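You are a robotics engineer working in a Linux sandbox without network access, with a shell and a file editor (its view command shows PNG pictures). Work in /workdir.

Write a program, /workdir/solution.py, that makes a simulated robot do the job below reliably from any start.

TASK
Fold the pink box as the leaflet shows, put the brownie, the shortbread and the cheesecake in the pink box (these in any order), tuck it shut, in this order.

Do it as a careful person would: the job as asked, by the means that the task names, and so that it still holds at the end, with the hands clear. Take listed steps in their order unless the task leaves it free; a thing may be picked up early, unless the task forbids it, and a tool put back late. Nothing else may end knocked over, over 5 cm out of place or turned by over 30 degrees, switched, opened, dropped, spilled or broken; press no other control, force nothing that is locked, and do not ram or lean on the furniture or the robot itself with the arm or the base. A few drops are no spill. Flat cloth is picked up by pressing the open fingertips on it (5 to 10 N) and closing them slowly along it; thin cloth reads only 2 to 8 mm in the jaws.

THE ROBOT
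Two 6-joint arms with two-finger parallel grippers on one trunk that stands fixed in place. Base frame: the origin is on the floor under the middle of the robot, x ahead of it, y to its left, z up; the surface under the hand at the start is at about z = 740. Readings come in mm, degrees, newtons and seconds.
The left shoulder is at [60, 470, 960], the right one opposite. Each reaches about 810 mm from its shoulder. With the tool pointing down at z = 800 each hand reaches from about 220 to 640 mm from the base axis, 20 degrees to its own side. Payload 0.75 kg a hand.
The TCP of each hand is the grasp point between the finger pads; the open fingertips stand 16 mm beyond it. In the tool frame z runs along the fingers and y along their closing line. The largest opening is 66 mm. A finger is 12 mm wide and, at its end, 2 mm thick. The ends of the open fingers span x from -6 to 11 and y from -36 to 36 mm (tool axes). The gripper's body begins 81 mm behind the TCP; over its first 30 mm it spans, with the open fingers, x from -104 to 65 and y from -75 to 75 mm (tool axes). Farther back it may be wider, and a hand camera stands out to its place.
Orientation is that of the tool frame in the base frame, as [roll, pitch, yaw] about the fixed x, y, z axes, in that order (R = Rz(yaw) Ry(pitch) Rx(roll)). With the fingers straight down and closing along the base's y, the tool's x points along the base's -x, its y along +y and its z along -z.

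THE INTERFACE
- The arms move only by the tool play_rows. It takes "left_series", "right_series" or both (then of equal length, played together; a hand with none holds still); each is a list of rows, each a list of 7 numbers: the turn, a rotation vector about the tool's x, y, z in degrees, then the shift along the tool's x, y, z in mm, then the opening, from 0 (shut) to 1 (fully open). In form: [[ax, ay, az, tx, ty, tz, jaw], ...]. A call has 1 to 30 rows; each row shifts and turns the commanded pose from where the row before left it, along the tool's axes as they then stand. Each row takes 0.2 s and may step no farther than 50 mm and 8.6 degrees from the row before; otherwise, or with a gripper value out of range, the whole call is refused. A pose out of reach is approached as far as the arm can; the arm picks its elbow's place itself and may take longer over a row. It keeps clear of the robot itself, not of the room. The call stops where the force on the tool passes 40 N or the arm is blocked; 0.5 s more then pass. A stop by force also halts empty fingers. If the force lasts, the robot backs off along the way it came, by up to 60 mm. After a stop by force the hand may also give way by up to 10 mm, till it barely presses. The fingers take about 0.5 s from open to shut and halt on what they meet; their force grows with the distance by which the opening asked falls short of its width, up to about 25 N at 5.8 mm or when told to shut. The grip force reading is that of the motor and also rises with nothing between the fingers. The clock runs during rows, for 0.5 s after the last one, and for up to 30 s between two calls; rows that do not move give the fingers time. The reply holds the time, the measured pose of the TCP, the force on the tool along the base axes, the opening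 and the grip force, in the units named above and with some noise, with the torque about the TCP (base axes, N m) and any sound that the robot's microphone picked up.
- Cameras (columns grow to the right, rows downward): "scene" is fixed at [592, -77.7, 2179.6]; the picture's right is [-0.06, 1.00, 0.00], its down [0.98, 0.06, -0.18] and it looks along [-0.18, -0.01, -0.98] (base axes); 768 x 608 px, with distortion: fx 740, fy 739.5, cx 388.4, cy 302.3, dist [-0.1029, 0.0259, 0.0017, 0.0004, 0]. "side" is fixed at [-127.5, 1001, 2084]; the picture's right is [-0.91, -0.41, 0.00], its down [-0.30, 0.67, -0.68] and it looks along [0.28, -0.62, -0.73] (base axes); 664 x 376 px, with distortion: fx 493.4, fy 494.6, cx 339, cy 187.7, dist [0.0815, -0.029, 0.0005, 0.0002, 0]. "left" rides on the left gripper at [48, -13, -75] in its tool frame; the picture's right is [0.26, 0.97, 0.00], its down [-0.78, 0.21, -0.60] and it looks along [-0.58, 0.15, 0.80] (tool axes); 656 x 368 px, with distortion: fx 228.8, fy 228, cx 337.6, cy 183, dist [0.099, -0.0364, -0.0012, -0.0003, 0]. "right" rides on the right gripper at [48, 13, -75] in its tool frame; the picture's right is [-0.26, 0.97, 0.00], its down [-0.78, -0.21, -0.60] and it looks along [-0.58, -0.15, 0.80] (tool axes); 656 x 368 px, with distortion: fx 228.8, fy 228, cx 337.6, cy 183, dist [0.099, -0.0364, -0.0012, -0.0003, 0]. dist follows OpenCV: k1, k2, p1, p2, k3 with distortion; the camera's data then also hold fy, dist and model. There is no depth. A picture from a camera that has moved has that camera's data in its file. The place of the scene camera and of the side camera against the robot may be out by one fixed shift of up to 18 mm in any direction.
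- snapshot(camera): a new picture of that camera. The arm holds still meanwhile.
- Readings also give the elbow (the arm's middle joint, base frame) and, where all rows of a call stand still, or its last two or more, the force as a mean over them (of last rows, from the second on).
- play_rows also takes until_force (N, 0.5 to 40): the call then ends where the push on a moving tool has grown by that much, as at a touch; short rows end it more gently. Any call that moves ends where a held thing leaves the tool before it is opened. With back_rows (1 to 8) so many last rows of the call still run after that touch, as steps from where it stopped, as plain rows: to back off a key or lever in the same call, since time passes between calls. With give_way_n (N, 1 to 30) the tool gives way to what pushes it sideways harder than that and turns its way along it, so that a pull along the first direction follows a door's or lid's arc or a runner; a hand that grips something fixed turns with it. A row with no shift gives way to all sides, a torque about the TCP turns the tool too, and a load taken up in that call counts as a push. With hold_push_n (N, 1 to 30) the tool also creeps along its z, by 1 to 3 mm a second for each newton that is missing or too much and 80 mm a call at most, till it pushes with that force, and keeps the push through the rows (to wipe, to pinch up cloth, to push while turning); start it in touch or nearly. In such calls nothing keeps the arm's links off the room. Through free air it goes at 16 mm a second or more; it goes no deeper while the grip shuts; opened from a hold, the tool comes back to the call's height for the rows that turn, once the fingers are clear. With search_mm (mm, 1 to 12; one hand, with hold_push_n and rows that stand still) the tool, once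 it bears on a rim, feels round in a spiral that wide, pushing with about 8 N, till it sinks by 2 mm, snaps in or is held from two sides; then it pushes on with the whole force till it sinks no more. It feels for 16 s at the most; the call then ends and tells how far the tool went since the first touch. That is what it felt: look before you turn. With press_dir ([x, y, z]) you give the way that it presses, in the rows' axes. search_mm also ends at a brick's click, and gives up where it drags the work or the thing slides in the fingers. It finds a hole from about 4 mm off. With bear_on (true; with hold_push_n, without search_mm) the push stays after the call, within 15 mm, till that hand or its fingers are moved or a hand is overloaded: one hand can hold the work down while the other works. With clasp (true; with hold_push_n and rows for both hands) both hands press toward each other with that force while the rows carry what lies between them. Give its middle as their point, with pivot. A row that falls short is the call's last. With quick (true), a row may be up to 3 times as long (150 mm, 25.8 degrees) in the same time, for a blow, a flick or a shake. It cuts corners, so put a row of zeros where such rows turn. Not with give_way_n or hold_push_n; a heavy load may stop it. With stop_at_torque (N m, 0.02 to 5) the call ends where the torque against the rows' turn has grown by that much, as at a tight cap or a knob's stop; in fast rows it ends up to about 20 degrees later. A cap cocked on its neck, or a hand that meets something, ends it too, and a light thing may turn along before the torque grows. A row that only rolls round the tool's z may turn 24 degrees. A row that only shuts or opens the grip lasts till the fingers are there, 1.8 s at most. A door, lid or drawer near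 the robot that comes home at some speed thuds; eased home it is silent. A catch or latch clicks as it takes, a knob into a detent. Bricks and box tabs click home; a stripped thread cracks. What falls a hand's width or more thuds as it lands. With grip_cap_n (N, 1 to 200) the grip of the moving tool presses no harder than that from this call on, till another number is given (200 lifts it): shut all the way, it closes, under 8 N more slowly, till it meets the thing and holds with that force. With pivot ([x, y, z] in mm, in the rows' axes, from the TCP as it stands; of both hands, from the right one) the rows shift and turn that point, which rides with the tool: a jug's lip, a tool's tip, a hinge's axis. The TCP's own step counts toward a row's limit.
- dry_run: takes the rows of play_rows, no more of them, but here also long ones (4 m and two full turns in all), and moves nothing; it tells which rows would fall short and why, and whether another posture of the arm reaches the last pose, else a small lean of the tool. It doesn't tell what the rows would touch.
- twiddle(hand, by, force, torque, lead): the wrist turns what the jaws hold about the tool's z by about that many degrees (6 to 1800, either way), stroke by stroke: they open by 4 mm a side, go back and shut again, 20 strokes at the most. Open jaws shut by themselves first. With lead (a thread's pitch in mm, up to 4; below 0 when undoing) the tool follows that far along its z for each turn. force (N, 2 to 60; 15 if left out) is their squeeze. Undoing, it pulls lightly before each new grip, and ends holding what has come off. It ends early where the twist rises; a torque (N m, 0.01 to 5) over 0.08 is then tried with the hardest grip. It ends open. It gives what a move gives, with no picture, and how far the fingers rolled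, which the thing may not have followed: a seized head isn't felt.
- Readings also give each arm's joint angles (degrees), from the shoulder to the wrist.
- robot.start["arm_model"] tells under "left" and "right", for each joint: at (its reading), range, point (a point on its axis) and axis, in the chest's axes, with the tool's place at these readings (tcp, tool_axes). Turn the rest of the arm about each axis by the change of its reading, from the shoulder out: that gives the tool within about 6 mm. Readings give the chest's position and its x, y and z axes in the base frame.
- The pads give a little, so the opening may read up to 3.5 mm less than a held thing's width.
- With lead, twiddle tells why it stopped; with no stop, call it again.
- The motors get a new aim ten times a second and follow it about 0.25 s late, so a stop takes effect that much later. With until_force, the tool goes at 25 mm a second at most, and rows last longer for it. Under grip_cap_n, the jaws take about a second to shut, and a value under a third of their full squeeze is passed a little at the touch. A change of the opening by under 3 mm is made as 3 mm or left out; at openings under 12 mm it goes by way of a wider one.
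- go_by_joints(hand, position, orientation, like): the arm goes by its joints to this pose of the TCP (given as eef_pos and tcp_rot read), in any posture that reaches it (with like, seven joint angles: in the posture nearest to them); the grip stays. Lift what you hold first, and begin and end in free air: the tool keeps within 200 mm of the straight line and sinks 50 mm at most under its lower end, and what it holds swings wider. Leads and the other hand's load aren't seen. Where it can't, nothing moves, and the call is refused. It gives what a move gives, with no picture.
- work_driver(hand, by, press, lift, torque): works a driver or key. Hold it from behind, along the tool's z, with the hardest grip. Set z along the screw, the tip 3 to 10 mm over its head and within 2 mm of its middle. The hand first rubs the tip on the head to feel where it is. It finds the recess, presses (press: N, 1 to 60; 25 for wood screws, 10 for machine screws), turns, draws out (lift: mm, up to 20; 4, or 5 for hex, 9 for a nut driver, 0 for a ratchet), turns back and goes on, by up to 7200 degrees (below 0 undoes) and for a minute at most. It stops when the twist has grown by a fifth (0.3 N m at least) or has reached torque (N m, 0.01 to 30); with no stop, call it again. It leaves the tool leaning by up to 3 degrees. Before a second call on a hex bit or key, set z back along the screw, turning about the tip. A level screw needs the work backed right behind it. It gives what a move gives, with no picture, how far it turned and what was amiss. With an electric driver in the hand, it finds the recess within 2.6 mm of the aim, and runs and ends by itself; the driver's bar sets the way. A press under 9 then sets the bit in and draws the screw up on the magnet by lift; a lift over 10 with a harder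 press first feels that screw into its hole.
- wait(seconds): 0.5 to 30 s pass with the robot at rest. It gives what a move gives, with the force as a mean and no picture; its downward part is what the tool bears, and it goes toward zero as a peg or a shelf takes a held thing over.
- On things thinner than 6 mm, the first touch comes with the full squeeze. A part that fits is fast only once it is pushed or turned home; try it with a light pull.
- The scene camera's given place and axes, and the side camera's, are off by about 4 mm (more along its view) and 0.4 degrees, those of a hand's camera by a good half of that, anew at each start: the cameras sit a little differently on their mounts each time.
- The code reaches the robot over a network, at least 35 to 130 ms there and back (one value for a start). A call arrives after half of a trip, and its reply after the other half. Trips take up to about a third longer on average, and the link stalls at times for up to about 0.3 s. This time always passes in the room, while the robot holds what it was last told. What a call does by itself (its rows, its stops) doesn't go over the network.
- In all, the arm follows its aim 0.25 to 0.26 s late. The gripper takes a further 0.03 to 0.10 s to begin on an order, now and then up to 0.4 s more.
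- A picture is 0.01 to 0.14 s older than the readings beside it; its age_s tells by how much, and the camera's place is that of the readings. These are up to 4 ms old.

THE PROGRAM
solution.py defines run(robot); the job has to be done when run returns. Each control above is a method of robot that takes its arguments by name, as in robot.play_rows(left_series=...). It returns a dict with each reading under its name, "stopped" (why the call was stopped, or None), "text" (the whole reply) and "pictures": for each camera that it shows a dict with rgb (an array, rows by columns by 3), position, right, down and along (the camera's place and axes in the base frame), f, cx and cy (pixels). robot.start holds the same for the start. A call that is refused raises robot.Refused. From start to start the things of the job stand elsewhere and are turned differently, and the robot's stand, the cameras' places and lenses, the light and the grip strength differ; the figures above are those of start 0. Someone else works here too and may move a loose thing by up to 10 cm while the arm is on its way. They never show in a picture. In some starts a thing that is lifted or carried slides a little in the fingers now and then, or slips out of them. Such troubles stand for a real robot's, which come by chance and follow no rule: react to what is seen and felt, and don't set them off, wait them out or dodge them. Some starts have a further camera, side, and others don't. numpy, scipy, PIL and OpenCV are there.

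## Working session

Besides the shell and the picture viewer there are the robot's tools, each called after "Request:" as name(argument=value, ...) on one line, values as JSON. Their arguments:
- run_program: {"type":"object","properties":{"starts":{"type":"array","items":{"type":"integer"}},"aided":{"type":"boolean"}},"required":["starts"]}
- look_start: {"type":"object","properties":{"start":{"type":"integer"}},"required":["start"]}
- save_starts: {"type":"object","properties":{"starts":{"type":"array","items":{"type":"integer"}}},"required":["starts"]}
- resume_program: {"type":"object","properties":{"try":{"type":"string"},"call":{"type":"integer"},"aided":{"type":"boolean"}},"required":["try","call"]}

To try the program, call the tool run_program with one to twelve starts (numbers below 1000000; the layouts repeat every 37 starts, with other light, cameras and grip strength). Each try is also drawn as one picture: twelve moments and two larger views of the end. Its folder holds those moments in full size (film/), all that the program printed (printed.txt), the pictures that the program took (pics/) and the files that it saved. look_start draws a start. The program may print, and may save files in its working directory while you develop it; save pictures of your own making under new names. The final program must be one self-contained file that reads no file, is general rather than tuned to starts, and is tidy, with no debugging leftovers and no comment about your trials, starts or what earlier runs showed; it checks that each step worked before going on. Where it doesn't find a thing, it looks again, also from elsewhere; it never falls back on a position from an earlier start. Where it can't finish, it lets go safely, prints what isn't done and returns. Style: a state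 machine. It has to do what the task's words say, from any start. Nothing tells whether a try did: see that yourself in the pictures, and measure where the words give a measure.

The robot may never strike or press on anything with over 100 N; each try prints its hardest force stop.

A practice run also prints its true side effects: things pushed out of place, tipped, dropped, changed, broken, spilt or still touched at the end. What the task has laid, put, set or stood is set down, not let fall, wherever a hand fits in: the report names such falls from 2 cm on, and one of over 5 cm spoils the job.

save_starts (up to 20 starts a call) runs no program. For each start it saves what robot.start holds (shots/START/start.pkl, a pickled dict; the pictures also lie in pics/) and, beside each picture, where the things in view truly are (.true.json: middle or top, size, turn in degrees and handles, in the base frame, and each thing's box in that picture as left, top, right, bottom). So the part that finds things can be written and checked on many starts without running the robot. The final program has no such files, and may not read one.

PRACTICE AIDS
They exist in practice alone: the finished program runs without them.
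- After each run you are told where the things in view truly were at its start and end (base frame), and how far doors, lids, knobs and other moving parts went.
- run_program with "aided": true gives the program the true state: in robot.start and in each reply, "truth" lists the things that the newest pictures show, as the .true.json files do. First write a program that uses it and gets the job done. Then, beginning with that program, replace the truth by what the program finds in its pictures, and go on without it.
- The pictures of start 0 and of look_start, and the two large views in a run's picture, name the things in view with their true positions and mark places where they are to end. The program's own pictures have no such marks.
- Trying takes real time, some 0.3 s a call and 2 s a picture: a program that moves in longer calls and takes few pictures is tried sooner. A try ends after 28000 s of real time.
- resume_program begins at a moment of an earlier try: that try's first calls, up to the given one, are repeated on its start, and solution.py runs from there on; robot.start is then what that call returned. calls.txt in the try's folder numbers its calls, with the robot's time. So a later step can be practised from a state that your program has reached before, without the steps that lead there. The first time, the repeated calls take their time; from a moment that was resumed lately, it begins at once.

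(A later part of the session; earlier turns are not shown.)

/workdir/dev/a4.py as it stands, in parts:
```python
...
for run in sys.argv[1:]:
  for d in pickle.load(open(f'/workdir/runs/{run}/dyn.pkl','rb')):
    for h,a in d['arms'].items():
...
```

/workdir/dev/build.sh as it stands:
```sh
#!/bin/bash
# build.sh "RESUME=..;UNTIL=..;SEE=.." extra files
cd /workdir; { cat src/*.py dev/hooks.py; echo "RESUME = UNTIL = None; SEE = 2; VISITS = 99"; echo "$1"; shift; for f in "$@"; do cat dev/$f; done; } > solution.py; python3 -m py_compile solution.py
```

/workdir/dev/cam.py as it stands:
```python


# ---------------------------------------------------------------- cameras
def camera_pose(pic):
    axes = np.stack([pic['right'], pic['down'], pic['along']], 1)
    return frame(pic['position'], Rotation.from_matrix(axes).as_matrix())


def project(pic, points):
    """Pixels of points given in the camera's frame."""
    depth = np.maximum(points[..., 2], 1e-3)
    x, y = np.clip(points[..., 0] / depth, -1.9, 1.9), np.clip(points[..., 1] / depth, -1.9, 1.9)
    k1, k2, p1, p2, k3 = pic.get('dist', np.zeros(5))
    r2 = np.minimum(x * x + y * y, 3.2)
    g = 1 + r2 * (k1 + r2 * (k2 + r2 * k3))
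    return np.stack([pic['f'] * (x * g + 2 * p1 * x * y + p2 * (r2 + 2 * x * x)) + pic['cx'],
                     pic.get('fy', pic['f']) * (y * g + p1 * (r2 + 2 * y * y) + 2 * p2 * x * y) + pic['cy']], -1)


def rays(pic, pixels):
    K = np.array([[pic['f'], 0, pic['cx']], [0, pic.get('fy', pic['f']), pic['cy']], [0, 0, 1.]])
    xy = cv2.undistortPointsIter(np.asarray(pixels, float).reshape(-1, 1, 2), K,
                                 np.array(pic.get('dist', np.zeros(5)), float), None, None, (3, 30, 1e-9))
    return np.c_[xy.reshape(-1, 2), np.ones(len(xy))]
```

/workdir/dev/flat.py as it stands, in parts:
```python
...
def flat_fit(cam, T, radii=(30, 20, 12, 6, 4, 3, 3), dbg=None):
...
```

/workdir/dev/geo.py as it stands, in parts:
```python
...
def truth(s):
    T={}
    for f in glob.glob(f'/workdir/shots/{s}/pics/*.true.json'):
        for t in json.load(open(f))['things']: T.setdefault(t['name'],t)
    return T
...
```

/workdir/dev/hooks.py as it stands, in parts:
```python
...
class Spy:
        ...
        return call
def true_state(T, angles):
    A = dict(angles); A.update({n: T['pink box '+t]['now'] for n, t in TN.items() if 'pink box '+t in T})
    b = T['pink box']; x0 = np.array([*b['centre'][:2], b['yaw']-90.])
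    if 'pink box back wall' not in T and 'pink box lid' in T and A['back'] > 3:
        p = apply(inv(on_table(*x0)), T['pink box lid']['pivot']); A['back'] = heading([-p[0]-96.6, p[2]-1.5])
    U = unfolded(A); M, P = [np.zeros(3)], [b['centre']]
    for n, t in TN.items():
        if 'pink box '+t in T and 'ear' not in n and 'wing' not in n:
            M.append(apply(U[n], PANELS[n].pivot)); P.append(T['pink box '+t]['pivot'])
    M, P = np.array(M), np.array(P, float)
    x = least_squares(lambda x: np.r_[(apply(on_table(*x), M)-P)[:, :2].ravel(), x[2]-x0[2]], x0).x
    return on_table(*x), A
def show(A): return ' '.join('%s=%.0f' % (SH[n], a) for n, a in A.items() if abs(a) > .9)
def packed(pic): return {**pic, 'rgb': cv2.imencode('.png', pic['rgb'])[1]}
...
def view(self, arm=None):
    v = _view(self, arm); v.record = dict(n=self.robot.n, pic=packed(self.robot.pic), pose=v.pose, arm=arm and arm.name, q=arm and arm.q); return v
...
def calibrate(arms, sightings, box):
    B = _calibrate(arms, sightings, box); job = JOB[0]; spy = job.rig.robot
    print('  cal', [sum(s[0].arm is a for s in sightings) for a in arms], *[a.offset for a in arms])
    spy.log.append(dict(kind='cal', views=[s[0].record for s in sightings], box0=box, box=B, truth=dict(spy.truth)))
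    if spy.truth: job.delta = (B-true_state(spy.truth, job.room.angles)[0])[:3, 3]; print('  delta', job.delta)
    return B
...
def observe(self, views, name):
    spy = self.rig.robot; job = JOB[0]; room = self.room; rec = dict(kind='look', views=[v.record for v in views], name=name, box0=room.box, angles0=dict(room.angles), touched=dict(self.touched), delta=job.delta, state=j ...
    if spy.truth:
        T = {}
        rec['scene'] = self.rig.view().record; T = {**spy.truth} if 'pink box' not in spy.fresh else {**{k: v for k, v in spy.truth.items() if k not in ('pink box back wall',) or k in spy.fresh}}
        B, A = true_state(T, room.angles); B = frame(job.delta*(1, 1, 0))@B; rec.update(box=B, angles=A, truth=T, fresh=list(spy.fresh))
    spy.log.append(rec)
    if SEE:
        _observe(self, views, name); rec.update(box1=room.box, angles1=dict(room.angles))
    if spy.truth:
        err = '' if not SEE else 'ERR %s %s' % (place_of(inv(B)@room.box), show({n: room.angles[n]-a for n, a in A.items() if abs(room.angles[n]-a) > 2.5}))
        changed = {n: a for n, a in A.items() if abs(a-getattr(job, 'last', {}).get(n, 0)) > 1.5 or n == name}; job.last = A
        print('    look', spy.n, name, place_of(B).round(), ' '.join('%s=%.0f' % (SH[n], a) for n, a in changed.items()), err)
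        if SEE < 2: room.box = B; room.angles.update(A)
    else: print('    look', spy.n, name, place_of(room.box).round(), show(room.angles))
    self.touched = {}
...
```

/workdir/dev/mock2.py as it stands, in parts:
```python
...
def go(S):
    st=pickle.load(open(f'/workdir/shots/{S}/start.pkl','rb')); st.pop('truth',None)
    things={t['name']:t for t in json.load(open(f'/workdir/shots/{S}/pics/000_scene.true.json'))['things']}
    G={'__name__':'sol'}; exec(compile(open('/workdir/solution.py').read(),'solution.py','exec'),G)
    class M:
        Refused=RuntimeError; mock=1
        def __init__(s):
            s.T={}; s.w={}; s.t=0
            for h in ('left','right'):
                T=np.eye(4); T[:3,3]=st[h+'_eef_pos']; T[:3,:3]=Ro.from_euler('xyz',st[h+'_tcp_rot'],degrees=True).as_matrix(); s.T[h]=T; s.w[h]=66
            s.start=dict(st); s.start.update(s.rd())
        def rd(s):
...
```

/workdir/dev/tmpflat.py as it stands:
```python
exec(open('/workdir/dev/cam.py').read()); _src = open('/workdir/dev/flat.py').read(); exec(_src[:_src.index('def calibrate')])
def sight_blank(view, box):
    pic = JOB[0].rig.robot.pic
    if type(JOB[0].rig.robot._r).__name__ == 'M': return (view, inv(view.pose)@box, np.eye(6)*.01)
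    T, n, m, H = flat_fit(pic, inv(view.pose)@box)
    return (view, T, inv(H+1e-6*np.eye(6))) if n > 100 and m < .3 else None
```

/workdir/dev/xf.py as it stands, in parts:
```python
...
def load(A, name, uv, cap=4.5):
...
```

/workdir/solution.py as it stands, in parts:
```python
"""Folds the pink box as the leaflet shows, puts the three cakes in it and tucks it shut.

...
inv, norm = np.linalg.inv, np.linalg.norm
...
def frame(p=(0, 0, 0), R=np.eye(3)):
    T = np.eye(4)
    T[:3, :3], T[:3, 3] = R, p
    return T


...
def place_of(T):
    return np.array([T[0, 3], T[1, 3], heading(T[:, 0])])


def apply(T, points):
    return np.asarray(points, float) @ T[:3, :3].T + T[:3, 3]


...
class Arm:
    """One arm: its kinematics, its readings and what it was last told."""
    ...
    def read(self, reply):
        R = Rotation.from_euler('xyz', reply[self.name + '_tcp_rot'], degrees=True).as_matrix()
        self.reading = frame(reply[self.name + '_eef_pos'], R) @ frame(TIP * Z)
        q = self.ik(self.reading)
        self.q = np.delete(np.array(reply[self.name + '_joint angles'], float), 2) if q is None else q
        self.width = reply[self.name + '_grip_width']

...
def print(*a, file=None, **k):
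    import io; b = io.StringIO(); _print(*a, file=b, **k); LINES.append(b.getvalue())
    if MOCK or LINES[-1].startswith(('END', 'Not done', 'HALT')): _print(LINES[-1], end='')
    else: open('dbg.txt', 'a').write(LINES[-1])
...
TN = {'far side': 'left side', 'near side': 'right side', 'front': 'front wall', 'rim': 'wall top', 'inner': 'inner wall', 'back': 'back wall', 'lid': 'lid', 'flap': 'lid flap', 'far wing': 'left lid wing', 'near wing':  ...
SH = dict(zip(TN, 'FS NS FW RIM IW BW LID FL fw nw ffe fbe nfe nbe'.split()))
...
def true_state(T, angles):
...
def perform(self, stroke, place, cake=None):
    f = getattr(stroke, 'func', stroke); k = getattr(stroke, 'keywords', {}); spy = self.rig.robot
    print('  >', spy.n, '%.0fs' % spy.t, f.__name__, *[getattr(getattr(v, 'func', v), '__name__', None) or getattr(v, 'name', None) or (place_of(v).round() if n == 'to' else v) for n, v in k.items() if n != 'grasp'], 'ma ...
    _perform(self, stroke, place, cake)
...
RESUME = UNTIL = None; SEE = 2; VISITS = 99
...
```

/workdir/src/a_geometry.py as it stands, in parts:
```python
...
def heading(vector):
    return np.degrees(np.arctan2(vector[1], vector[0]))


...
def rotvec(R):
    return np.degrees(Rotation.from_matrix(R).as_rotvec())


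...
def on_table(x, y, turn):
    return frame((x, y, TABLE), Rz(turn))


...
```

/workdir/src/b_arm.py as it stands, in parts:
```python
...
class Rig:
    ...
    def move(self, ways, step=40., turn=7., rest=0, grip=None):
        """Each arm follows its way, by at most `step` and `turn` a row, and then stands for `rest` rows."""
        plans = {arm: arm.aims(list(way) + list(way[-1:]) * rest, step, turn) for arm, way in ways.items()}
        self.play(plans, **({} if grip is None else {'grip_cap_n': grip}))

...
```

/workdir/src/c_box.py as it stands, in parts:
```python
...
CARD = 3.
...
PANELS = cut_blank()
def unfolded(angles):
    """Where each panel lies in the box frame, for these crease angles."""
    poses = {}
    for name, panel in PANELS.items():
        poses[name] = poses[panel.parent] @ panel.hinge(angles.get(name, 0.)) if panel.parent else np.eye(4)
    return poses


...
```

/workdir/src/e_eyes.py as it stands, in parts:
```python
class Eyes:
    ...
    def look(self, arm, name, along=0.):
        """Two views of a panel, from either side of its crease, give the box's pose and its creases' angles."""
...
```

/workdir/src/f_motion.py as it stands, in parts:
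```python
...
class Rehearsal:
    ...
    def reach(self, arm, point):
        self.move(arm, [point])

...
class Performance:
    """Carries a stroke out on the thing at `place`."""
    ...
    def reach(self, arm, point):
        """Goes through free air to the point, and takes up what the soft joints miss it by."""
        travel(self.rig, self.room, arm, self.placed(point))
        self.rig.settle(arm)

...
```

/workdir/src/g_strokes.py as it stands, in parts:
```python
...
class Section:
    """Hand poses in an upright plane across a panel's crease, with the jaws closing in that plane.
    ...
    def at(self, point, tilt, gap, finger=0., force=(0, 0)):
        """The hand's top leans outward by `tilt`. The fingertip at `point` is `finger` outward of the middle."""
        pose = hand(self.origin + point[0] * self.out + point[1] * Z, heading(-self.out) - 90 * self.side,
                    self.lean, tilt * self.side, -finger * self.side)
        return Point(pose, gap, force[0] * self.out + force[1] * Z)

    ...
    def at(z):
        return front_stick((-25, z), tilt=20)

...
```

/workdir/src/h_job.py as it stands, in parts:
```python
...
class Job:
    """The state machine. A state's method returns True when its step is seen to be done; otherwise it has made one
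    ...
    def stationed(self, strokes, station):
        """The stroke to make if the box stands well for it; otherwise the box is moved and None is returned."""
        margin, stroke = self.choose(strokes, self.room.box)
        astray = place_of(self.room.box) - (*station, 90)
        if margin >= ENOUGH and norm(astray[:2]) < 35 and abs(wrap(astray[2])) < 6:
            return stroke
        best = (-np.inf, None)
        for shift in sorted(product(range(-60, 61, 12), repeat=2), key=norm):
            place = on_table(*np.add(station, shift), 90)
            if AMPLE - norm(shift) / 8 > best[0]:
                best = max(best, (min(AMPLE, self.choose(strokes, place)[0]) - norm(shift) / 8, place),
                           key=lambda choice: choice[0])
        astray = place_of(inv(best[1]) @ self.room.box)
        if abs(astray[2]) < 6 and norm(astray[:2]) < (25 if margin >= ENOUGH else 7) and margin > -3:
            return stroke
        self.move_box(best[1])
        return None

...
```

```bash
cd /workdir; cat > dev/dy.py <<'EOF'
"""dy.py RUN lo hi arm [panel names...]: the calls in the box's true frame"""
import sys,pickle,numpy as np
G={'__name__':'sol'}; exec(open('/workdir/solution.py').read(),G); globals().update({k:v for k,v in G.items() if k not in('print','__name__')})
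run,lo,hi,h=sys.argv[1],int(sys.argv[2]),int(sys.argv[3]),sys.argv[4]; names=sys.argv[5:]
D=pickle.load(open(f'/workdir/runs/{run}/dyn.pkl','rb')); L=[r for r in pickle.load(open(f'/workdir/runs/{run}/log.pkl','rb')) if r['kind']=='look' and r['views'][0]['n']<=lo+1]
import glob; B0=L[-1].get('box1',L[-1].get('box')) if 'box' not in L[-1] else L[-1]['box']; delta=L[-1]['delta']
st=pickle.load(open('/workdir/shots/0/start.pkl','rb')); arms={'l':Arm('left',st),'r':Arm('right',st)}; IS={v:k for k,v in SH.items()}; T={}
for d in D:
    T.update(d['truth'])
    if not lo<=d['n']<=hi: continue
    out='%d %.0fs'%(d['n'],d['t'])
    for k in h:
        arm=arms[k]; a=d['arms'][arm.name]; arm.offset=a['offset']; arm.read({arm.name+'_tcp_rot':a['rot'],arm.name+'_eef_pos':a['pos'],arm.name+'_grip_width':a['w'],arm.name+'_joint angles':[0]*7})
        P=inv(B0)@arm.pose; Gl=inv(B0)@a['goal']; f=apply(P,[[4,a['w']/2,0],[4,-a['w']/2,0]])
        out+=' %s tips %s %s miss %s w %.1f/%.0f gf %.0f F %s/%s'%(k,f[0],f[1],(P-Gl)[:3,3],a['w'],a['gap'],a['gf'],(B0[:3,:3].T@a['F']).round().astype(int),(B0[:3,:3].T@np.array(a['force'],float)).round().astype(int))
    if 'pink box' in T:
        B,A=true_state(T,{n:0 for n in TN}); B=frame(delta*(1,1,0))@B
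        out+=' | box %s '%place_of(inv(B0)@B).round().astype(int)+' '.join('%s=%.0f%s'%(n,A[IS[n]],'' if 'pink box '+TN[IS[n]] in d['truth'] else '?') for n in names)
    print(' '.join(out.split()).replace('[ ','['))
EOF
python3 dev/dy.py 078_start5 163 177 r NS; echo; python3 dev/dy.py 078_start5 91 105 r FS; echo;  python3 dev/dy.py 078_start5 110 121 r FS
```

```text
163 358s r tips [-56.3 149.4 11.5] [-55.5 89.9 18.2] miss [-1. -1.1 -0.3] w 59.8/60 gf 0 F [3 -2 -3]/[0 0 0] | box [0 0 0] NS=1
164 359s r tips [-56.3 149.5 11.7] [-55.6 90. 18.4] miss [-1.1 -1. -0.1] w 59.8/60 gf 0 F [4 -2 -3]/[0 0 0] | box [0 0 0] NS=1
165 360s r tips [-55.8 149.3 12. ] [-55.9 89.9 18.7] miss [-1. -1.1 0.2] w 59.8/60 gf 0 F [-4 2 1]/[0 0 0] | box [0 0 0] NS=1
166 361s r tips [-56.3 149.6 12.1] [-56.4 90.2 18.6] miss [-1.5 -0.9 0.2] w 59.8/60 gf 0 F [-2 1 1]/[0 0 0] | box [0 0 0] NS=1
167 362s r tips [-52.1 149.6 13.3] [-52.1 90.2 19.5] miss [2.7 -0.9 1.3] w 59.8/60 gf 0 F [-1 1 1]/[0 0 0] | box [0 0 0] NS=1
168 363s r tips [-56.5 151.2 11.2] [-56.4 91.7 17.4] miss [-1.6 0.7 -0.8] w 59.8/60 gf 0 F [0 -1 1]/[0 0 0] | box [0 0 0] NS=1
169 366s r tips [-54.8 146.5 0.4] [-54. 87. 3.2] miss [0.5 7.3 0.5] w 59.6/60 gf 0 F [-4 9 22]/[0 -3 -20] | box [0 -3 0] NS=0
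170 370s r tips [-53.8 126.8 3.6] [-53.6 84.3 3.6] miss [1.2 -4. 0.3] w 42.5/0 gf 10 F [-3 7 13]/[0 -6 -20] | box [0 -6 -1] NS=3
171 373s r tips [-54.3 116.5 15. ] [-54.3 86.2 4.4] miss [0.5 -6.5 -3.5] w 32.1/32 gf 0 F [1 2 5]/[0 -6 -20] | box [-1 -5 -1] NS=0
172 374s r tips [-55.9 114.1 19. ] [-55.9 85.5 4.5] miss [-1.1 -6.3 -5.3] w 32.1/32 gf 0 F [-2 4 4]/[0 -6 -20] | box [-2 -5 -1] NS=0
173 375s r tips [-57.3 110.1 23.3] [-57.3 83.9 4.7] miss [-2.4 -6.9 -6.7] w 32.1/32 gf 0 F [-2 5 4]/[0 -6 -20] | box [-2 -5 -1] NS=0
174 376s r tips [-57.5 106.7 26.9] [-57.5 83.2 5. ] miss [-2.7 -6.2 -7.9] w 32.1/32 gf 0 F [-2 6 4]/[0 -6 -20] | box [-2 -5 -1] NS=0
175 382s r tips [-57.2 105.9 26.5] [-57.1 82.5 4.7] miss [-2.3 -7. -8.3] w 31.9/32 gf 0 F [-2 4 4]/[0 -6 -20] | box [-3 -6 -1] NS=0
176 385s r tips [-53.8 138.8 75.7] [-53.4 77.8 50.5] miss [1.2 0.9 -1.1] w 66.0/66 gf 0 F [3 -5 -3]/[0 0 0] | box [-1 -12 -1] NS=-0
177 388s r tips [-44.7 25.1 189. ] [-44. -40.9 188. ] miss [1.3 4.3 -2.2] w 66.0/66 gf 0 F [1 0 -4]/[0 0 0] | box [-1 -12 -1] NS=-0

91 188s r tips [-52.3 -90.7 18.6] [-52.1 -150.4 12.3] miss [2.6 0.2 0.4] w 60.1/60 gf 0 F [0 0 2]/[0 0 0] | box [0 0 0] FS=0
92 189s r tips [-53.8 -89.2 19.2] [-53.7 -148.9 12.4] miss [1.1 1.7 0.7] w 60.1/60 gf 0 F [-1 1 1]/[0 0 0] | box [0 0 0] FS=0
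93 190s r tips [-53.8 -90.7 18.3] [-53.7 -150.5 12.1] miss [1.1 0.2 0. ] w 60.1/60 gf 0 F [1 -1 0]/[0 0 0] | box [0 0 0] FS=0
94 191s r tips [-54.4 -89.6 18.5] [-54.3 -149.4 11.9] miss [0.5 1.3 0.1] w 60.1/60 gf 0 F [-1 1 1]/[0 0 0] | box [0 0 0] FS=0
95 192s r tips [-54.1 -91. 18.2] [-54.3 -150.8 12. ] miss [0.7 -0.1 -0.1] w 60.1/60 gf 0 F [-1 1 1]/[0 0 0] | box [0 0 0] FS=0
96 195s r tips [-55.5 -80.8 3.7] [-55.4 -141.2 0.8] miss [-0.6 -1.4 1. ] w 60.5/60 gf 2 F [1 -6 15]/[0 3 -20] | box [0 0 0] FS=0
97 199s r tips [-55.7 -78.8 3.4] [-56. -137.5 3.7] miss [-1. 1.4 0.2] w 58.7/0 gf 10 F [3 -13 18]/[0 6 -20] | box [0 2 0] FS=4
98 201s r tips [-55.9 -76.6 4. ] [-56.4 -130.6 23. ] miss [-1.3 4.1 0.2] w 57.2/49 gf 9 F [2 -9 19]/[0 6 -20] | box [0 4 0] FS=26
99 203s r tips [-55.9 -76.9 4. ] [-56.2 -119. 25.5] miss [-1.2 8.1 -2.4] w 47.3/49 gf 0 F [0 -3 19]/[0 6 -20] | box [0 4 0] FS=8
100 204s r tips [-55.6 -76.4 4. ] [-56.2 -114.9 30.8] miss [-1.1 8.2 -3.3] w 46.9/49 gf 0 F [-1 -3 19]/[0 6 -20] | box [0 4 0] FS=8
101 205s r tips [-55.9 -76.6 4.2] [-56.2 -111.5 36.5] miss [-1.2 7.1 -3.5] w 47.5/49 gf 0 F [-4 2 15]/[0 6 -20] | box [0 4 0] FS=8
102 211s r tips [-55.7 -76.6 4.2] [-55.6 -111.2 36.4] miss [-0.8 7.2 -3.6] w 47.3/49 gf 0 F [-3 -1 14]/[0 6 -20] | box [1 4 0] FS=8
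103 214s r tips [-54.3 -75.5 50.2] [-53.7 -136.2 75. ] miss [0.8 1.6 -1.7] w 65.6/66 gf 0 F [1 0 -3]/[0 0 0] | box [1 5 0] FS=8
104 220s r tips [-34. -63.4 170. ] [-99.6 -63.5 169.7] miss [0.4 1.4 0. ] w 65.6/66 gf 0 F [0 -1 -3]/[0 0 0] | box [1 5 0] FS=8

110 233s r tips [-55. -89.1 16.5] [-55.1 -148.9 10.1] miss [-0.2 1.7 -1.9] w 60.1/60 gf 0 F [-1 0 2]/[0 0 0] | box [0 0 0] FS=8
111 234s r tips [-54.7 -90.8 17.9] [-54.8 -150.6 11.7] miss [0.1 0.1 -0.4] w 60.1/60 gf 0 F [-1 1 1]/[0 0 0] | box [0 0 0] FS=8
112 237s r tips [-55.4 -81.1 3.7] [-55.2 -141.5 0.9] miss [-0.4 -1.7 1. ] w 60.5/60 gf 2 F [1 -6 16]/[0 3 -20] | box [0 0 0] FS=8
113 241s r tips [-55.9 -78.6 3.2] [-56.3 -135.8 3.3] miss [-1.2 2.4 -0.2] w 57.2/0 gf 9 F [3 -10 19]/[0 6 -20] | box [0 2 0] FS=12
114 243s r tips [-56. -77.7 3.8] [-56.3 -130.2 22.4] miss [-1.3 3.8 -0.2] w 55.7/47 gf 10 F [0 -5 20]/[0 6 -20] | box [0 2 0] FS=34
115 245s r tips [-55.2 -80.1 4.6] [-55.9 -125.2 28.2] miss [-0.7 3.4 -0.7] w 51.0/47 gf 7 F [1 -9 15]/[0 6 -20] | box [0 4 0] FS=42
116 246s r tips [-55. -80.2 4.2] [-56.3 -119.7 31.8] miss [-0.8 3.8 -2.6] w 48.2/47 gf 3 F [2 -8 16]/[0 6 -20] | box [0 7 0] FS=46
117 247s r tips [-54.2 -79.8 4.6] [-54.4 -112.9 35.8] miss [0.6 4.8 -3.7] w 45.5/47 gf 0 F [-1 -4 11]/[0 6 -20] | box [-1 9 1] FS=23
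118 254s r tips [-54.1 -79.4 4.5] [-54.2 -112.4 35.5] miss [0.7 5.3 -3.9] w 45.3/47 gf 0 F [-1 -4 10]/[0 6 -20] | box [0 9 1] FS=23
119 256s r tips [-53.1 -76.5 52.6] [-53.2 -137.7 77.3] miss [1.7 0.3 0.7] w 66.0/66 gf 0 F [-1 2 -2]/[0 0 0] | box [0 10 1] FS=23
120 262s r tips [-34. -63.8 170.1] [-100. -63.9 170. ] miss [0.2 1.1 0.2] w 66.0/66 gf 0 F [0 0 -3]/[0 0 0] | box [0 10 1] FS=23
```

```bash
cd /workdir; ls runs/078_start5/ck_*; cat > dev/h4.py <<'EOF'
def experiment(job):
    rig, room = job.rig, job.room; R = job.right; spy = rig.robot
    job.eyes.look(R, 'near side', -55); B = room.box
    do = Performance(rig, room, B); cut = Section('near side', -55, -1, 0)
    def meas(tag):
        v = rig.view(R); T, n, m, H = flat_fit(spy.pic, inv(v.pose)@B, radii=(12, 8, 6, 4, 3, 3))
        true = inv(T)@inv(R.mount); read = inv(B)@R.pose
        print(tag, 'n', n, 'read', read[:3, 3], 'true-read', (true-read)[:3, 3], rotvec(true[:3, :3]@read[:3, :3].T).round(2).tolist(), 'sd', np.sqrt(np.diag(inv(H))).round(2).tolist(), 'q', R.q, 'F', B[:3, :3].T@spy.dyn[-1]['arms']['right']['F'])
    for out in (10, -20):
        P = lambda z, f=(0, 0): cut.at((out, CARD+z), 0, 60, 0, f)
        do.reach(R, P(40)); meas('air40'); do.move(R, [P(6)], step=4, rest=2); meas('air6')
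        for f in ((0, -4), (0, -10), (0, -20), (-6, -20), (6, -20), (0, -20), (0, -4)):
            do.move(R, [P(0, f)], step=4, rest=3); meas(str(f))
        do.move(R, [P(6)], step=4, rest=2); meas('air6')
EOF
dev/build.sh "SEE=0;RESUME='078_start5/ck_157.pkl'" tmpflat.py h4.py
```

```text
runs/078_start5/ck_103.pkl
runs/078_start5/ck_119.pkl
runs/078_start5/ck_137.pkl
runs/078_start5/ck_143.pkl
runs/078_start5/ck_156.pkl
runs/078_start5/ck_176.pkl
runs/078_start5/ck_194.pkl
runs/078_start5/ck_210.pkl
runs/078_start5/ck_229.pkl
runs/078_start5/ck_243.pkl
runs/078_start5/ck_3.pkl
runs/078_start5/ck_34.pkl
runs/078_start5/ck_55.pkl
runs/078_start5/ck_72.pkl
runs/078_start5/ck_84.pkl
runs/078_start5/ck_end.pkl
```

```bash
cd /workdir; dev/build.sh "SEE=0;RESUME='078_start5/ck_156.pkl'" tmpflat.py h4.py
```

```text
(no output)
```

Request:
resume_program(try="078_start5", call=156, aided=true)

```text
start 5: the program crashed; ended at 340 s after 0 calls; force stops 0; side effects: none; picture: runs/079_start5/film.png
truly, at the start (base frame, mm): pink box middle [378.0, -94.0, 741.0], turned -175.0 degrees; brownie middle [416.0, 212.0, 751.0], turned -138.0 degrees; pink box inside top [378.0, -96.0, 743.0], turned -175.0 degrees; shortbread middle [358.0, 323.0, 749.0], turned 161.0 degrees; cheesecake middle [648.0, 286.0, 751.0], turned -109.0 degrees; pink box front wall middle [368.0, 28.0, 741.0], turned to -0.0 degrees (shut 90.0, open 0.0); pink box right side middle [262.0, -104.0, 741.0], turned to 0.0 degrees (shut 90.0, open 0.0); pink box wall top middle [365.0, 56.0, 741.0], turned to -0.0 degrees (shut 90.0, open 0.0); pink box right front ear middle [251.0, 18.0, 741.0], turned to -0.0 degrees (shut 90.0, open 0.0); pink box inner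 wall middle [363.0, 85.0, 741.0], turned to 0.0 degrees (shut 90.0, open 0.0); pink box left side middle [495.0, -84.0, 741.0], turned to 0.0 degrees (shut 90.0, open 0.0); pink box left front ear middle [484.0, 38.0, 741.0], turned to -0.0 degrees (shut 90.0, open 0.0); pink box back wall middle [389.0, -216.0, 741.0], turned to -0.0 degrees (shut 90.0, open 0.0); pink box right back ear middle [272.0, -226.0, 741.0], turned to 0.0 degrees (shut 90.0, open 0.0); pink box left back ear middle [506.0, -205.0, 741.0], turned to 0.0 degrees (shut 90.0, open 0.0); pink box lid middle [399.0, -333.0, 741.0], turned to 0.0 degrees (shut 90.0, open 0.0)
truly, at the end (base frame, mm): pink box middle [443.0, -153.0, 741.0], turned -179.0 degrees; brownie middle [416.0, 212.0, 751.0], turned -138.0 degrees; pink box inside top [443.0, -155.0, 743.0], turned -179.0 degrees; shortbread middle [358.0, 323.0, 749.0], turned 161.0 degrees; cheesecake middle [542.0, 290.0, 751.0], turned -111.0 degrees; pink box left side middle [538.0, -152.0, 767.0], turned to 81.4 degrees (shut 90.0, open 0.0); pink box left back ear middle [540.0, -274.0, 767.0], turned to -0.9 degrees (shut 90.0, open 0.0); pink box back wall middle [444.0, -276.0, 742.0], turned to 0.0 degrees (shut 90.0, open 0.0); pink box left front ear middle [537.0, -30.0, 767.0], turned to -1.2 degrees (shut 90.0, open 0.0); pink box front wall middle [441.0, -31.0, 742.0], turned to 0.7 degrees (shut 90.0, open 0.0); pink box wall top middle [441.0, -2.0, 742.0], turned to 0.3 degrees (shut 90.0, open 0.0); pink box left lid wing middle [553.0, -395.0, 742.0], turned to 0.0 degrees (shut 90.0, open 0.0); pink box right side middle [325.0, -155.0, 742.0], turned to 0.8 degrees (shut 90.0, open 0.0); pink box lid middle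 [445.0, -393.0, 742.0], turned to -0.0 degrees (shut 90.0, open 0.0); pink box inner wall middle [440.0, 26.0, 743.0], turned to 0.0 degrees (shut 90.0, open 0.0); pink box right back ear middle [327.0, -277.0, 742.0], turned to 0.6 degrees (shut 90.0, open 0.0)
truly, parts that move: pink box front wall turns from 90 (shut) to 0 (open) degrees: -0 at the start, -0 to 0.9 on the way, 0.7 at the end; pink box right side turns from 90 (shut) to 0 (open) degrees: 0 at the start, 0 to 0.8 on the way, 0.8 at the end; pink box wall top turns from 90 (shut) to 0 (open) degrees: -0 at the start, -0 to 0.3 on the way, 0.3 at the end; pink box right front ear turns from 90 (shut) to 0 (open) degrees: -0 at the start, -0 to 1.2 on the way, 1.2 at the end; pink box inner wall turns from 90 (shut) to 0 (open) degrees: 0 at the start, 0 to 0 on the way, 0 at the end; pink box left side turns from 90 (shut) to 0 (open) degrees: 0 at the start, 0 to 137.9 on the way, 81.4 at the end; pink box left front ear turns from 90 (shut) to 0 (open) degrees: -0 at the start, -4.9 to -0 on the way, -1.2 at the end; pink box back wall turns from 90 (shut) to 0 (open) degrees: -0 at the start, -0.2 to 0.3 on the way, 0 at the end
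Traceback (most recent call last):
  File "solution.py", line 1696, in run
    spy = Spy(robot); job = Job(spy); spy.rig = job.rig; JOB[:] = [job]; job.delta = np.zeros(3); t0 = time.time()
                            ~~~^^^^^
  File "solution.py", line 1361, in __init__
    self.rig, self.room = Rig(robot), Room()
                          ~~~^^^^^^^
  File "solution.py", line 299, in __init__
    self.left, self.right = self.arms = Arm('left', robot.start), Arm('right', robot.start)
                                        ~~~^^^^^^^^^^^^^^^^^^^^^
  File "solution.py", line 185, in __init__
    self.given_mount = self.mount = inv(self.reading) @ camera_pose(start['pictures'][name])
                                                                    ~~~~~~~~~~~~~~~~~^^^^^^
KeyError: 'left'
```

```bash
cd /workdir; cat runs/079_*/dbg.txt
```

```text
cat: 'runs/079_*/dbg.txt': No such file or directory
```

```bash
cd /workdir; python3 - <<'EOF'
s=open('dev/hooks.py').read()
old=s[s.index("def true_state"):s.index("def show")]
new='''def true_state(T, angles, F=None):
    """T: all that was ever told; F: what the newest pictures show"""
    F = F if F and 'pink box' in F else T
    A = dict(angles); A.update({n: T['pink box '+t]['now'] for n, t in TN.items() if 'pink box '+t in T})
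    b = F['pink box']; x0 = np.array([*b['centre'][:2], b['yaw']-90.])
    if 'pink box back wall' not in F and 'pink box lid' in F and A['back'] > 3:
        p = apply(inv(on_table(*x0)), F['pink box lid']['pivot']); A['back'] = heading([-p[0]-96.6, p[2]-1.5])
    U = unfolded(A); M, P = [np.zeros(3)], [b['centre']]
    for n, t in TN.items():
        if 'pink box '+t in F and 'ear' not in n and 'wing' not in n and (PANELS[n].parent == 'base' or 'pink box '+TN[PANELS[n].parent] in F):
            M.append(apply(U[n], PANELS[n].pivot)); P.append(F['pink box '+t]['pivot'])
    M, P = np.array(M), np.array(P, float)
    x = least_squares(lambda x: np.r_[(apply(on_table(*x), M)-P)[:, :2].ravel(), x[2]-x0[2]], x0).x
    return on_table(*x), A
'''
s=s.replace(old,new)
s=s.replace("true_state(spy.truth, job.room.angles)[0]","true_state(spy.truth, job.room.angles, spy.fresh)[0]")
s=s.replace("""        T = {}
        rec['scene'] = self.rig.view().record; T = {**spy.truth} if 'pink box' not in spy.fresh else {**{k: v for k, v in spy.truth.items() if k not in ('pink box back wall',) or k in spy.fresh}}
        B, A = true_state(T, room.angles);""","""        F = dict(spy.fresh); rec['scene'] = self.rig.view().record; T = dict(spy.truth); F.update(spy.fresh)
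        B, A = true_state(T, room.angles, F);""")
s=s.replace("fresh=list(spy.fresh))","fresh=list(F))")
s=s.replace("    spy = Spy(robot); job = Job(spy);","    spy = Spy(robot)\n    if RESUME: spy.start = {**spy.start, 'pictures': pickle.load(open('/workdir/shots/0/start.pkl', 'rb'))['pictures']}\n    job = Job(spy);")
open('dev/hooks.py','w').write(s)
s=open('dev/dy.py').read()
s=s.replace("true_state(T,{n:0 for n in TN})","true_state(T,{n:0 for n in TN},d['truth'])")
open('dev/dy.py','w').write(s)
EOF
dev/build.sh "SEE=0;RESUME='078_start5/ck_156.pkl'" tmpflat.py h4.py
```

```text
(no output)
```

Request:
resume_program(try="078_start5", call=156, aided=true)

```text
start 5: the program ran to its end; ended at 396 s after 48 calls; force stops 0; side effects: none; picture: runs/080_start5/film.png
truly, at the start (base frame, mm): pink box middle [378.0, -94.0, 741.0], turned -175.0 degrees; brownie middle [416.0, 212.0, 751.0], turned -138.0 degrees; pink box inside top [378.0, -96.0, 743.0], turned -175.0 degrees; shortbread middle [358.0, 323.0, 749.0], turned 161.0 degrees; cheesecake middle [648.0, 286.0, 751.0], turned -109.0 degrees; pink box front wall middle [368.0, 28.0, 741.0], turned to -0.0 degrees (shut 90.0, open 0.0); pink box right side middle [262.0, -104.0, 741.0], turned to 0.0 degrees (shut 90.0, open 0.0); pink box wall top middle [365.0, 56.0, 741.0], turned to -0.0 degrees (shut 90.0, open 0.0); pink box right front ear middle [251.0, 18.0, 741.0], turned to -0.0 degrees (shut 90.0, open 0.0); pink box inner wall middle [363.0, 85.0, 741.0], turned to 0.0 degrees (shut 90.0, open 0.0); pink box left side middle [495.0, -84.0, 741.0], turned to 0.0 degrees (shut 90.0, open 0.0); pink box left front ear middle [484.0, 38.0, 741.0], turned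 to -0.0 degrees (shut 90.0, open 0.0); pink box back wall middle [389.0, -216.0, 741.0], turned to -0.0 degrees (shut 90.0, open 0.0); pink box right back ear middle [272.0, -226.0, 741.0], turned to 0.0 degrees (shut 90.0, open 0.0); pink box left back ear middle [506.0, -205.0, 741.0], turned to 0.0 degrees (shut 90.0, open 0.0); pink box lid middle [399.0, -333.0, 741.0], turned to 0.0 degrees (shut 90.0, open 0.0)
truly, at the end (base frame, mm): pink box middle [442.0, -154.0, 742.0], turned -179.0 degrees; brownie middle [416.0, 212.0, 751.0], turned -138.0 degrees; pink box inside top [442.0, -156.0, 743.0], turned -179.0 degrees; shortbread middle [358.0, 323.0, 749.0], turned 161.0 degrees; cheesecake middle [542.0, 290.0, 751.0], turned -111.0 degrees; pink box right side middle [325.0, -155.0, 742.0], turned to 0.0 degrees (shut 90.0, open 0.0); pink box right back ear middle [327.0, -277.0, 742.0], turned to 0.6 degrees (shut 90.0, open 0.0); pink box back wall middle [444.0, -276.0, 742.0], turned to -0.0 degrees (shut 90.0, open 0.0); pink box left side middle [538.0, -152.0, 767.0], turned to 81.4 degrees (shut 90.0, open 0.0); pink box right front ear middle [324.0, -33.0, 742.0], turned to 1.0 degrees (shut 90.0, open 0.0); pink box left back ear middle [540.0, -274.0, 767.0], turned to -0.9 degrees (shut 90.0, open 0.0); pink box front wall middle [441.0, -32.0, 742.0], turned to 0.6 degrees (shut 90.0, open 0.0); pink box right lid wing middle [339.0, -398.0, 742.0], turned to 0.5 degrees (shut 90.0, open 0.0); pink box lid middle [446.0, -393.0, 741.0], turned to 0.0 degrees (shut 90.0, open 0.0); pink box wall top middle [440.0, -3.0, 742.0], turned to 0.3 degrees (shut 90.0, open 0.0); pink box left front ear middle [536.0, -30.0, 767.0], turned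 to -1.2 degrees (shut 90.0, open 0.0)
truly, parts that move: pink box front wall turns from 90 (shut) to 0 (open) degrees: -0 at the start, -0 to 0.7 on the way, 0.6 at the end; pink box right side turns from 90 (shut) to 0 (open) degrees: 0 at the start, 0 to 0.8 on the way, 0 at the end; pink box wall top turns from 90 (shut) to 0 (open) degrees: -0 at the start, -0 to 0.3 on the way, 0.3 at the end; pink box right front ear turns from 90 (shut) to 0 (open) degrees: -0 at the start, -0 to 1.1 on the way, 1 at the end; pink box inner wall turns from 90 (shut) to 0 (open) degrees: 0 at the start, 0 to 0 on the way, 0 at the end; pink box left side turns from 90 (shut) to 0 (open) degrees: 0 at the start, 0 to 81.4 on the way, 81.4 at the end; pink box left front ear turns from 90 (shut) to 0 (open) degrees: -0 at the start, -1.2 to -0 on the way, -1.2 at the end; pink box back wall turns from 90 (shut) to 0 (open) degrees: -0 at the start, -0 to 0.1 on the way, -0 at the end
END raise the near side troubles 0 visits 1 1 2 6 1 calls 204 sim 396 real 33 cpu 2
```

```bash
cd /workdir; cat runs/080_*/dbg.txt
```

```text
    look 162 near side [ 441. -153.   91.] FS=81 NS=1 
air40 n 150 read [-51.  102.   42.5] true-read [-2.1 -0.2 -0.1] [0.09, 0.15, 0.16] sd [0.91, 2.44, 2.41, 0.51, 0.16, 0.24] q [ 43.7  23.4 112.1  -1.2  44.1 -44.6] F [ 4.  -2.7 -3. ]
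air6 n 117 read [-51.7 101.7   8.1] true-read [-4.4 -1.2  2.2] [-0.01, 0.63, 0.34] sd [1.23, 2.12, 2.56, 0.47, 0.2, 0.31] q [ 43.5  28.3 112.5  -1.   38.8 -45.2] F [ 0.1 -1.   2.5]
(0, -4) n 95 read [-52.9 102.6   3.6] true-read [-4.2 -0.7  1. ] [0.25, 0.31, 0.25] sd [1.22, 3.18, 3.61, 0.7, 0.6, 0.76] q [ 43.5  28.9 112.6  -1.   38.4 -45.2] F [-0.9  2.3 11.2]
(0, -10) n 97 read [-52.9 102.6   3.5] true-read [-4.1 -0.7  1.4] [0.1, 0.4, 0.27] sd [1.06, 3.2, 3.59, 0.71, 0.59, 0.76] q [ 43.5  28.9 112.7  -1.1  38.3 -45.1] F [-0.3  1.8 14.9]
(0, -20) n 99 read [-52.9 102.6   3.5] true-read [-4.3 -0.8  1.6] [0.19, 0.42, 0.3] sd [1.21, 3.15, 3.64, 0.7, 0.58, 0.75] q [ 43.5  28.9 112.7  -1.1  38.3 -45.1] F [-0.1  1.8 18.2]
(-6, -20) n 98 read [-52.9 102.4   3.4] true-read [-3.7 -0.4  1.2] [0.19, 0.33, 0.23] sd [1.08, 3.15, 3.55, 0.7, 0.58, 0.75] q [ 43.5  28.9 112.6  -1.1  38.3 -45.1] F [-1.9  8.2 17.1]
(6, -20) n 97 read [-52.9 102.5   3.5] true-read [-4.2 -0.5  1. ] [0.23, 0.28, 0.25] sd [1.21, 3.19, 3.67, 0.71, 0.59, 0.76] q [ 43.5  28.9 112.7  -1.1  38.3 -45.1] F [ 0.1 -3.3 17.3]
(0, -20) n 96 read [-52.9 102.4   3.5] true-read [-4.3 -0.5  0.9] [0.34, 0.25, 0.16] sd [1.24, 3.19, 3.66, 0.7, 0.64, 0.8] q [ 43.5  29.  112.5  -1.1  38.5 -45.2] F [-1.9  3.  17.3]
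(0, -4) n 98 read [-52.8 102.4   3.5] true-read [-4.3 -0.4  0.5] [0.43, 0.14, 0.14] sd [1.22, 3.21, 3.65, 0.7, 0.63, 0.79] q [ 43.5  29.  112.5  -1.1  38.5 -45.2] F [-1.7  3.9 10.8]
air6 n 111 read [-52.6 102.4   7.8] true-read [-4.8 -1.5  3.8] [0.03, 0.9, 0.33] sd [1.23, 2.22, 2.73, 0.5, 0.23, 0.34] q [ 43.5  28.3 112.6  -1.1  38.9 -45.3] F [ 3.8 -3.6 -3.4]
air40 n 142 read [-50.5  71.2  43.7] true-read [-1.5 -0.4  0.2] [0.16, 0.24, 0.04] sd [0.71, 0.83, 0.7, 0.1, 0.13, 0.08] q [ 40.7  26.6 105.9  -0.9  47.3 -48.1] F [-2.7  3.6  0.9]
air6 n 127 read [-51.1  70.9   8.3] true-read [-2.2 -1.1  1.2] [0.16, 0.49, 0.32] sd [1.06, 1.97, 1.15, 0.37, 0.11, 0.27] q [ 40.7  31.2 106.7  -1.1  41.8 -48. ] F [ 0.3 -0.1  2.2]
(0, -4) n 98 read [-52.   71.9   3.3] true-read [-3.9 -0.8  0.6] [0.31, 0.18, 0.07] sd [1.12, 2.09, 1.21, 0.36, 0.14, 0.29] q [ 40.7  31.8 106.7  -1.2  41.3 -48.1] F [-1.8  2.2 10.7]
(0, -10) n 98 read [-52.   71.8   3.3] true-read [-3.9 -0.7  0.6] [0.28, 0.18, 0.09] sd [1.14, 2.1, 1.25, 0.36, 0.14, 0.29] q [ 40.7  31.9 106.7  -1.2  41.3 -48.1] F [ 0.1  3.1 17.4]
(0, -20) n 98 read [-52.   71.8   3.2] true-read [-3.9 -1.   1.1] [0.26, 0.25, 0.14] sd [1.13, 2.09, 1.24, 0.36, 0.14, 0.29] q [ 40.7  31.9 106.7  -1.2  41.3 -48.1] F [-0.7  3.4 18.6]
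(-6, -20) n 97 read [-52.   71.6   3.2] true-read [-4.  -0.7  1. ] [0.26, 0.23, 0.12] sd [1.14, 2.11, 1.25, 0.36, 0.14, 0.29] q [ 40.6  31.9 106.7  -1.2  41.3 -48.1] F [-1.3  8.8 17.8]
(6, -20) n 97 read [-52.   71.7   3.3] true-read [-3.8 -0.8  0.8] [0.29, 0.21, 0.2] sd [1.14, 2.11, 1.25, 0.36, 0.14, 0.29] q [ 40.7  31.9 106.7  -1.2  41.3 -48. ] F [-0.8 -3.4 18.3]
(0, -20) n 99 read [-52.   71.6   3.2] true-read [-4.1 -0.6  0.8] [0.28, 0.22, 0.18] sd [1.13, 2.11, 1.25, 0.37, 0.14, 0.29] q [ 40.6  31.9 106.7  -1.1  41.2 -48.1] F [-0.4  1.5 18.8]
(0, -4) n 99 read [-52.   71.7   3.3] true-read [-4.  -0.8  0.9] [0.33, 0.29, 0.11] sd [1.12, 2.1, 1.24, 0.36, 0.14, 0.29] q [ 40.6  31.8 106.8  -1.1  41.2 -48.2] F [-2.9  3.8 10.9]
air6 n 111 read [-52.6  72.7   7.2] true-read [-2.8 -0.9  0.3] [0.25, 0.19, 0.04] sd [1.06, 2.13, 1.19, 0.38, 0.13, 0.28] q [ 40.6  31.3 106.7  -1.   42.2 -48.4] F [ 2.3 -2.3 -3.1]
```

```bash
cd /workdir; sed -i 's/norm(astray\[:2\]) < 35 and abs(wrap(astray\[2\])) < 6:/norm(astray[:2]) < 35 and abs(wrap(astray[2])) < 8:/; s/if abs(astray\[2\]) < 6 and norm/if abs(astray[2]) < 8 and norm/' src/h_job.py; dev/build.sh "SEE=0;VISITS=8" tmpflat.py
```

```text
(no output)
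```

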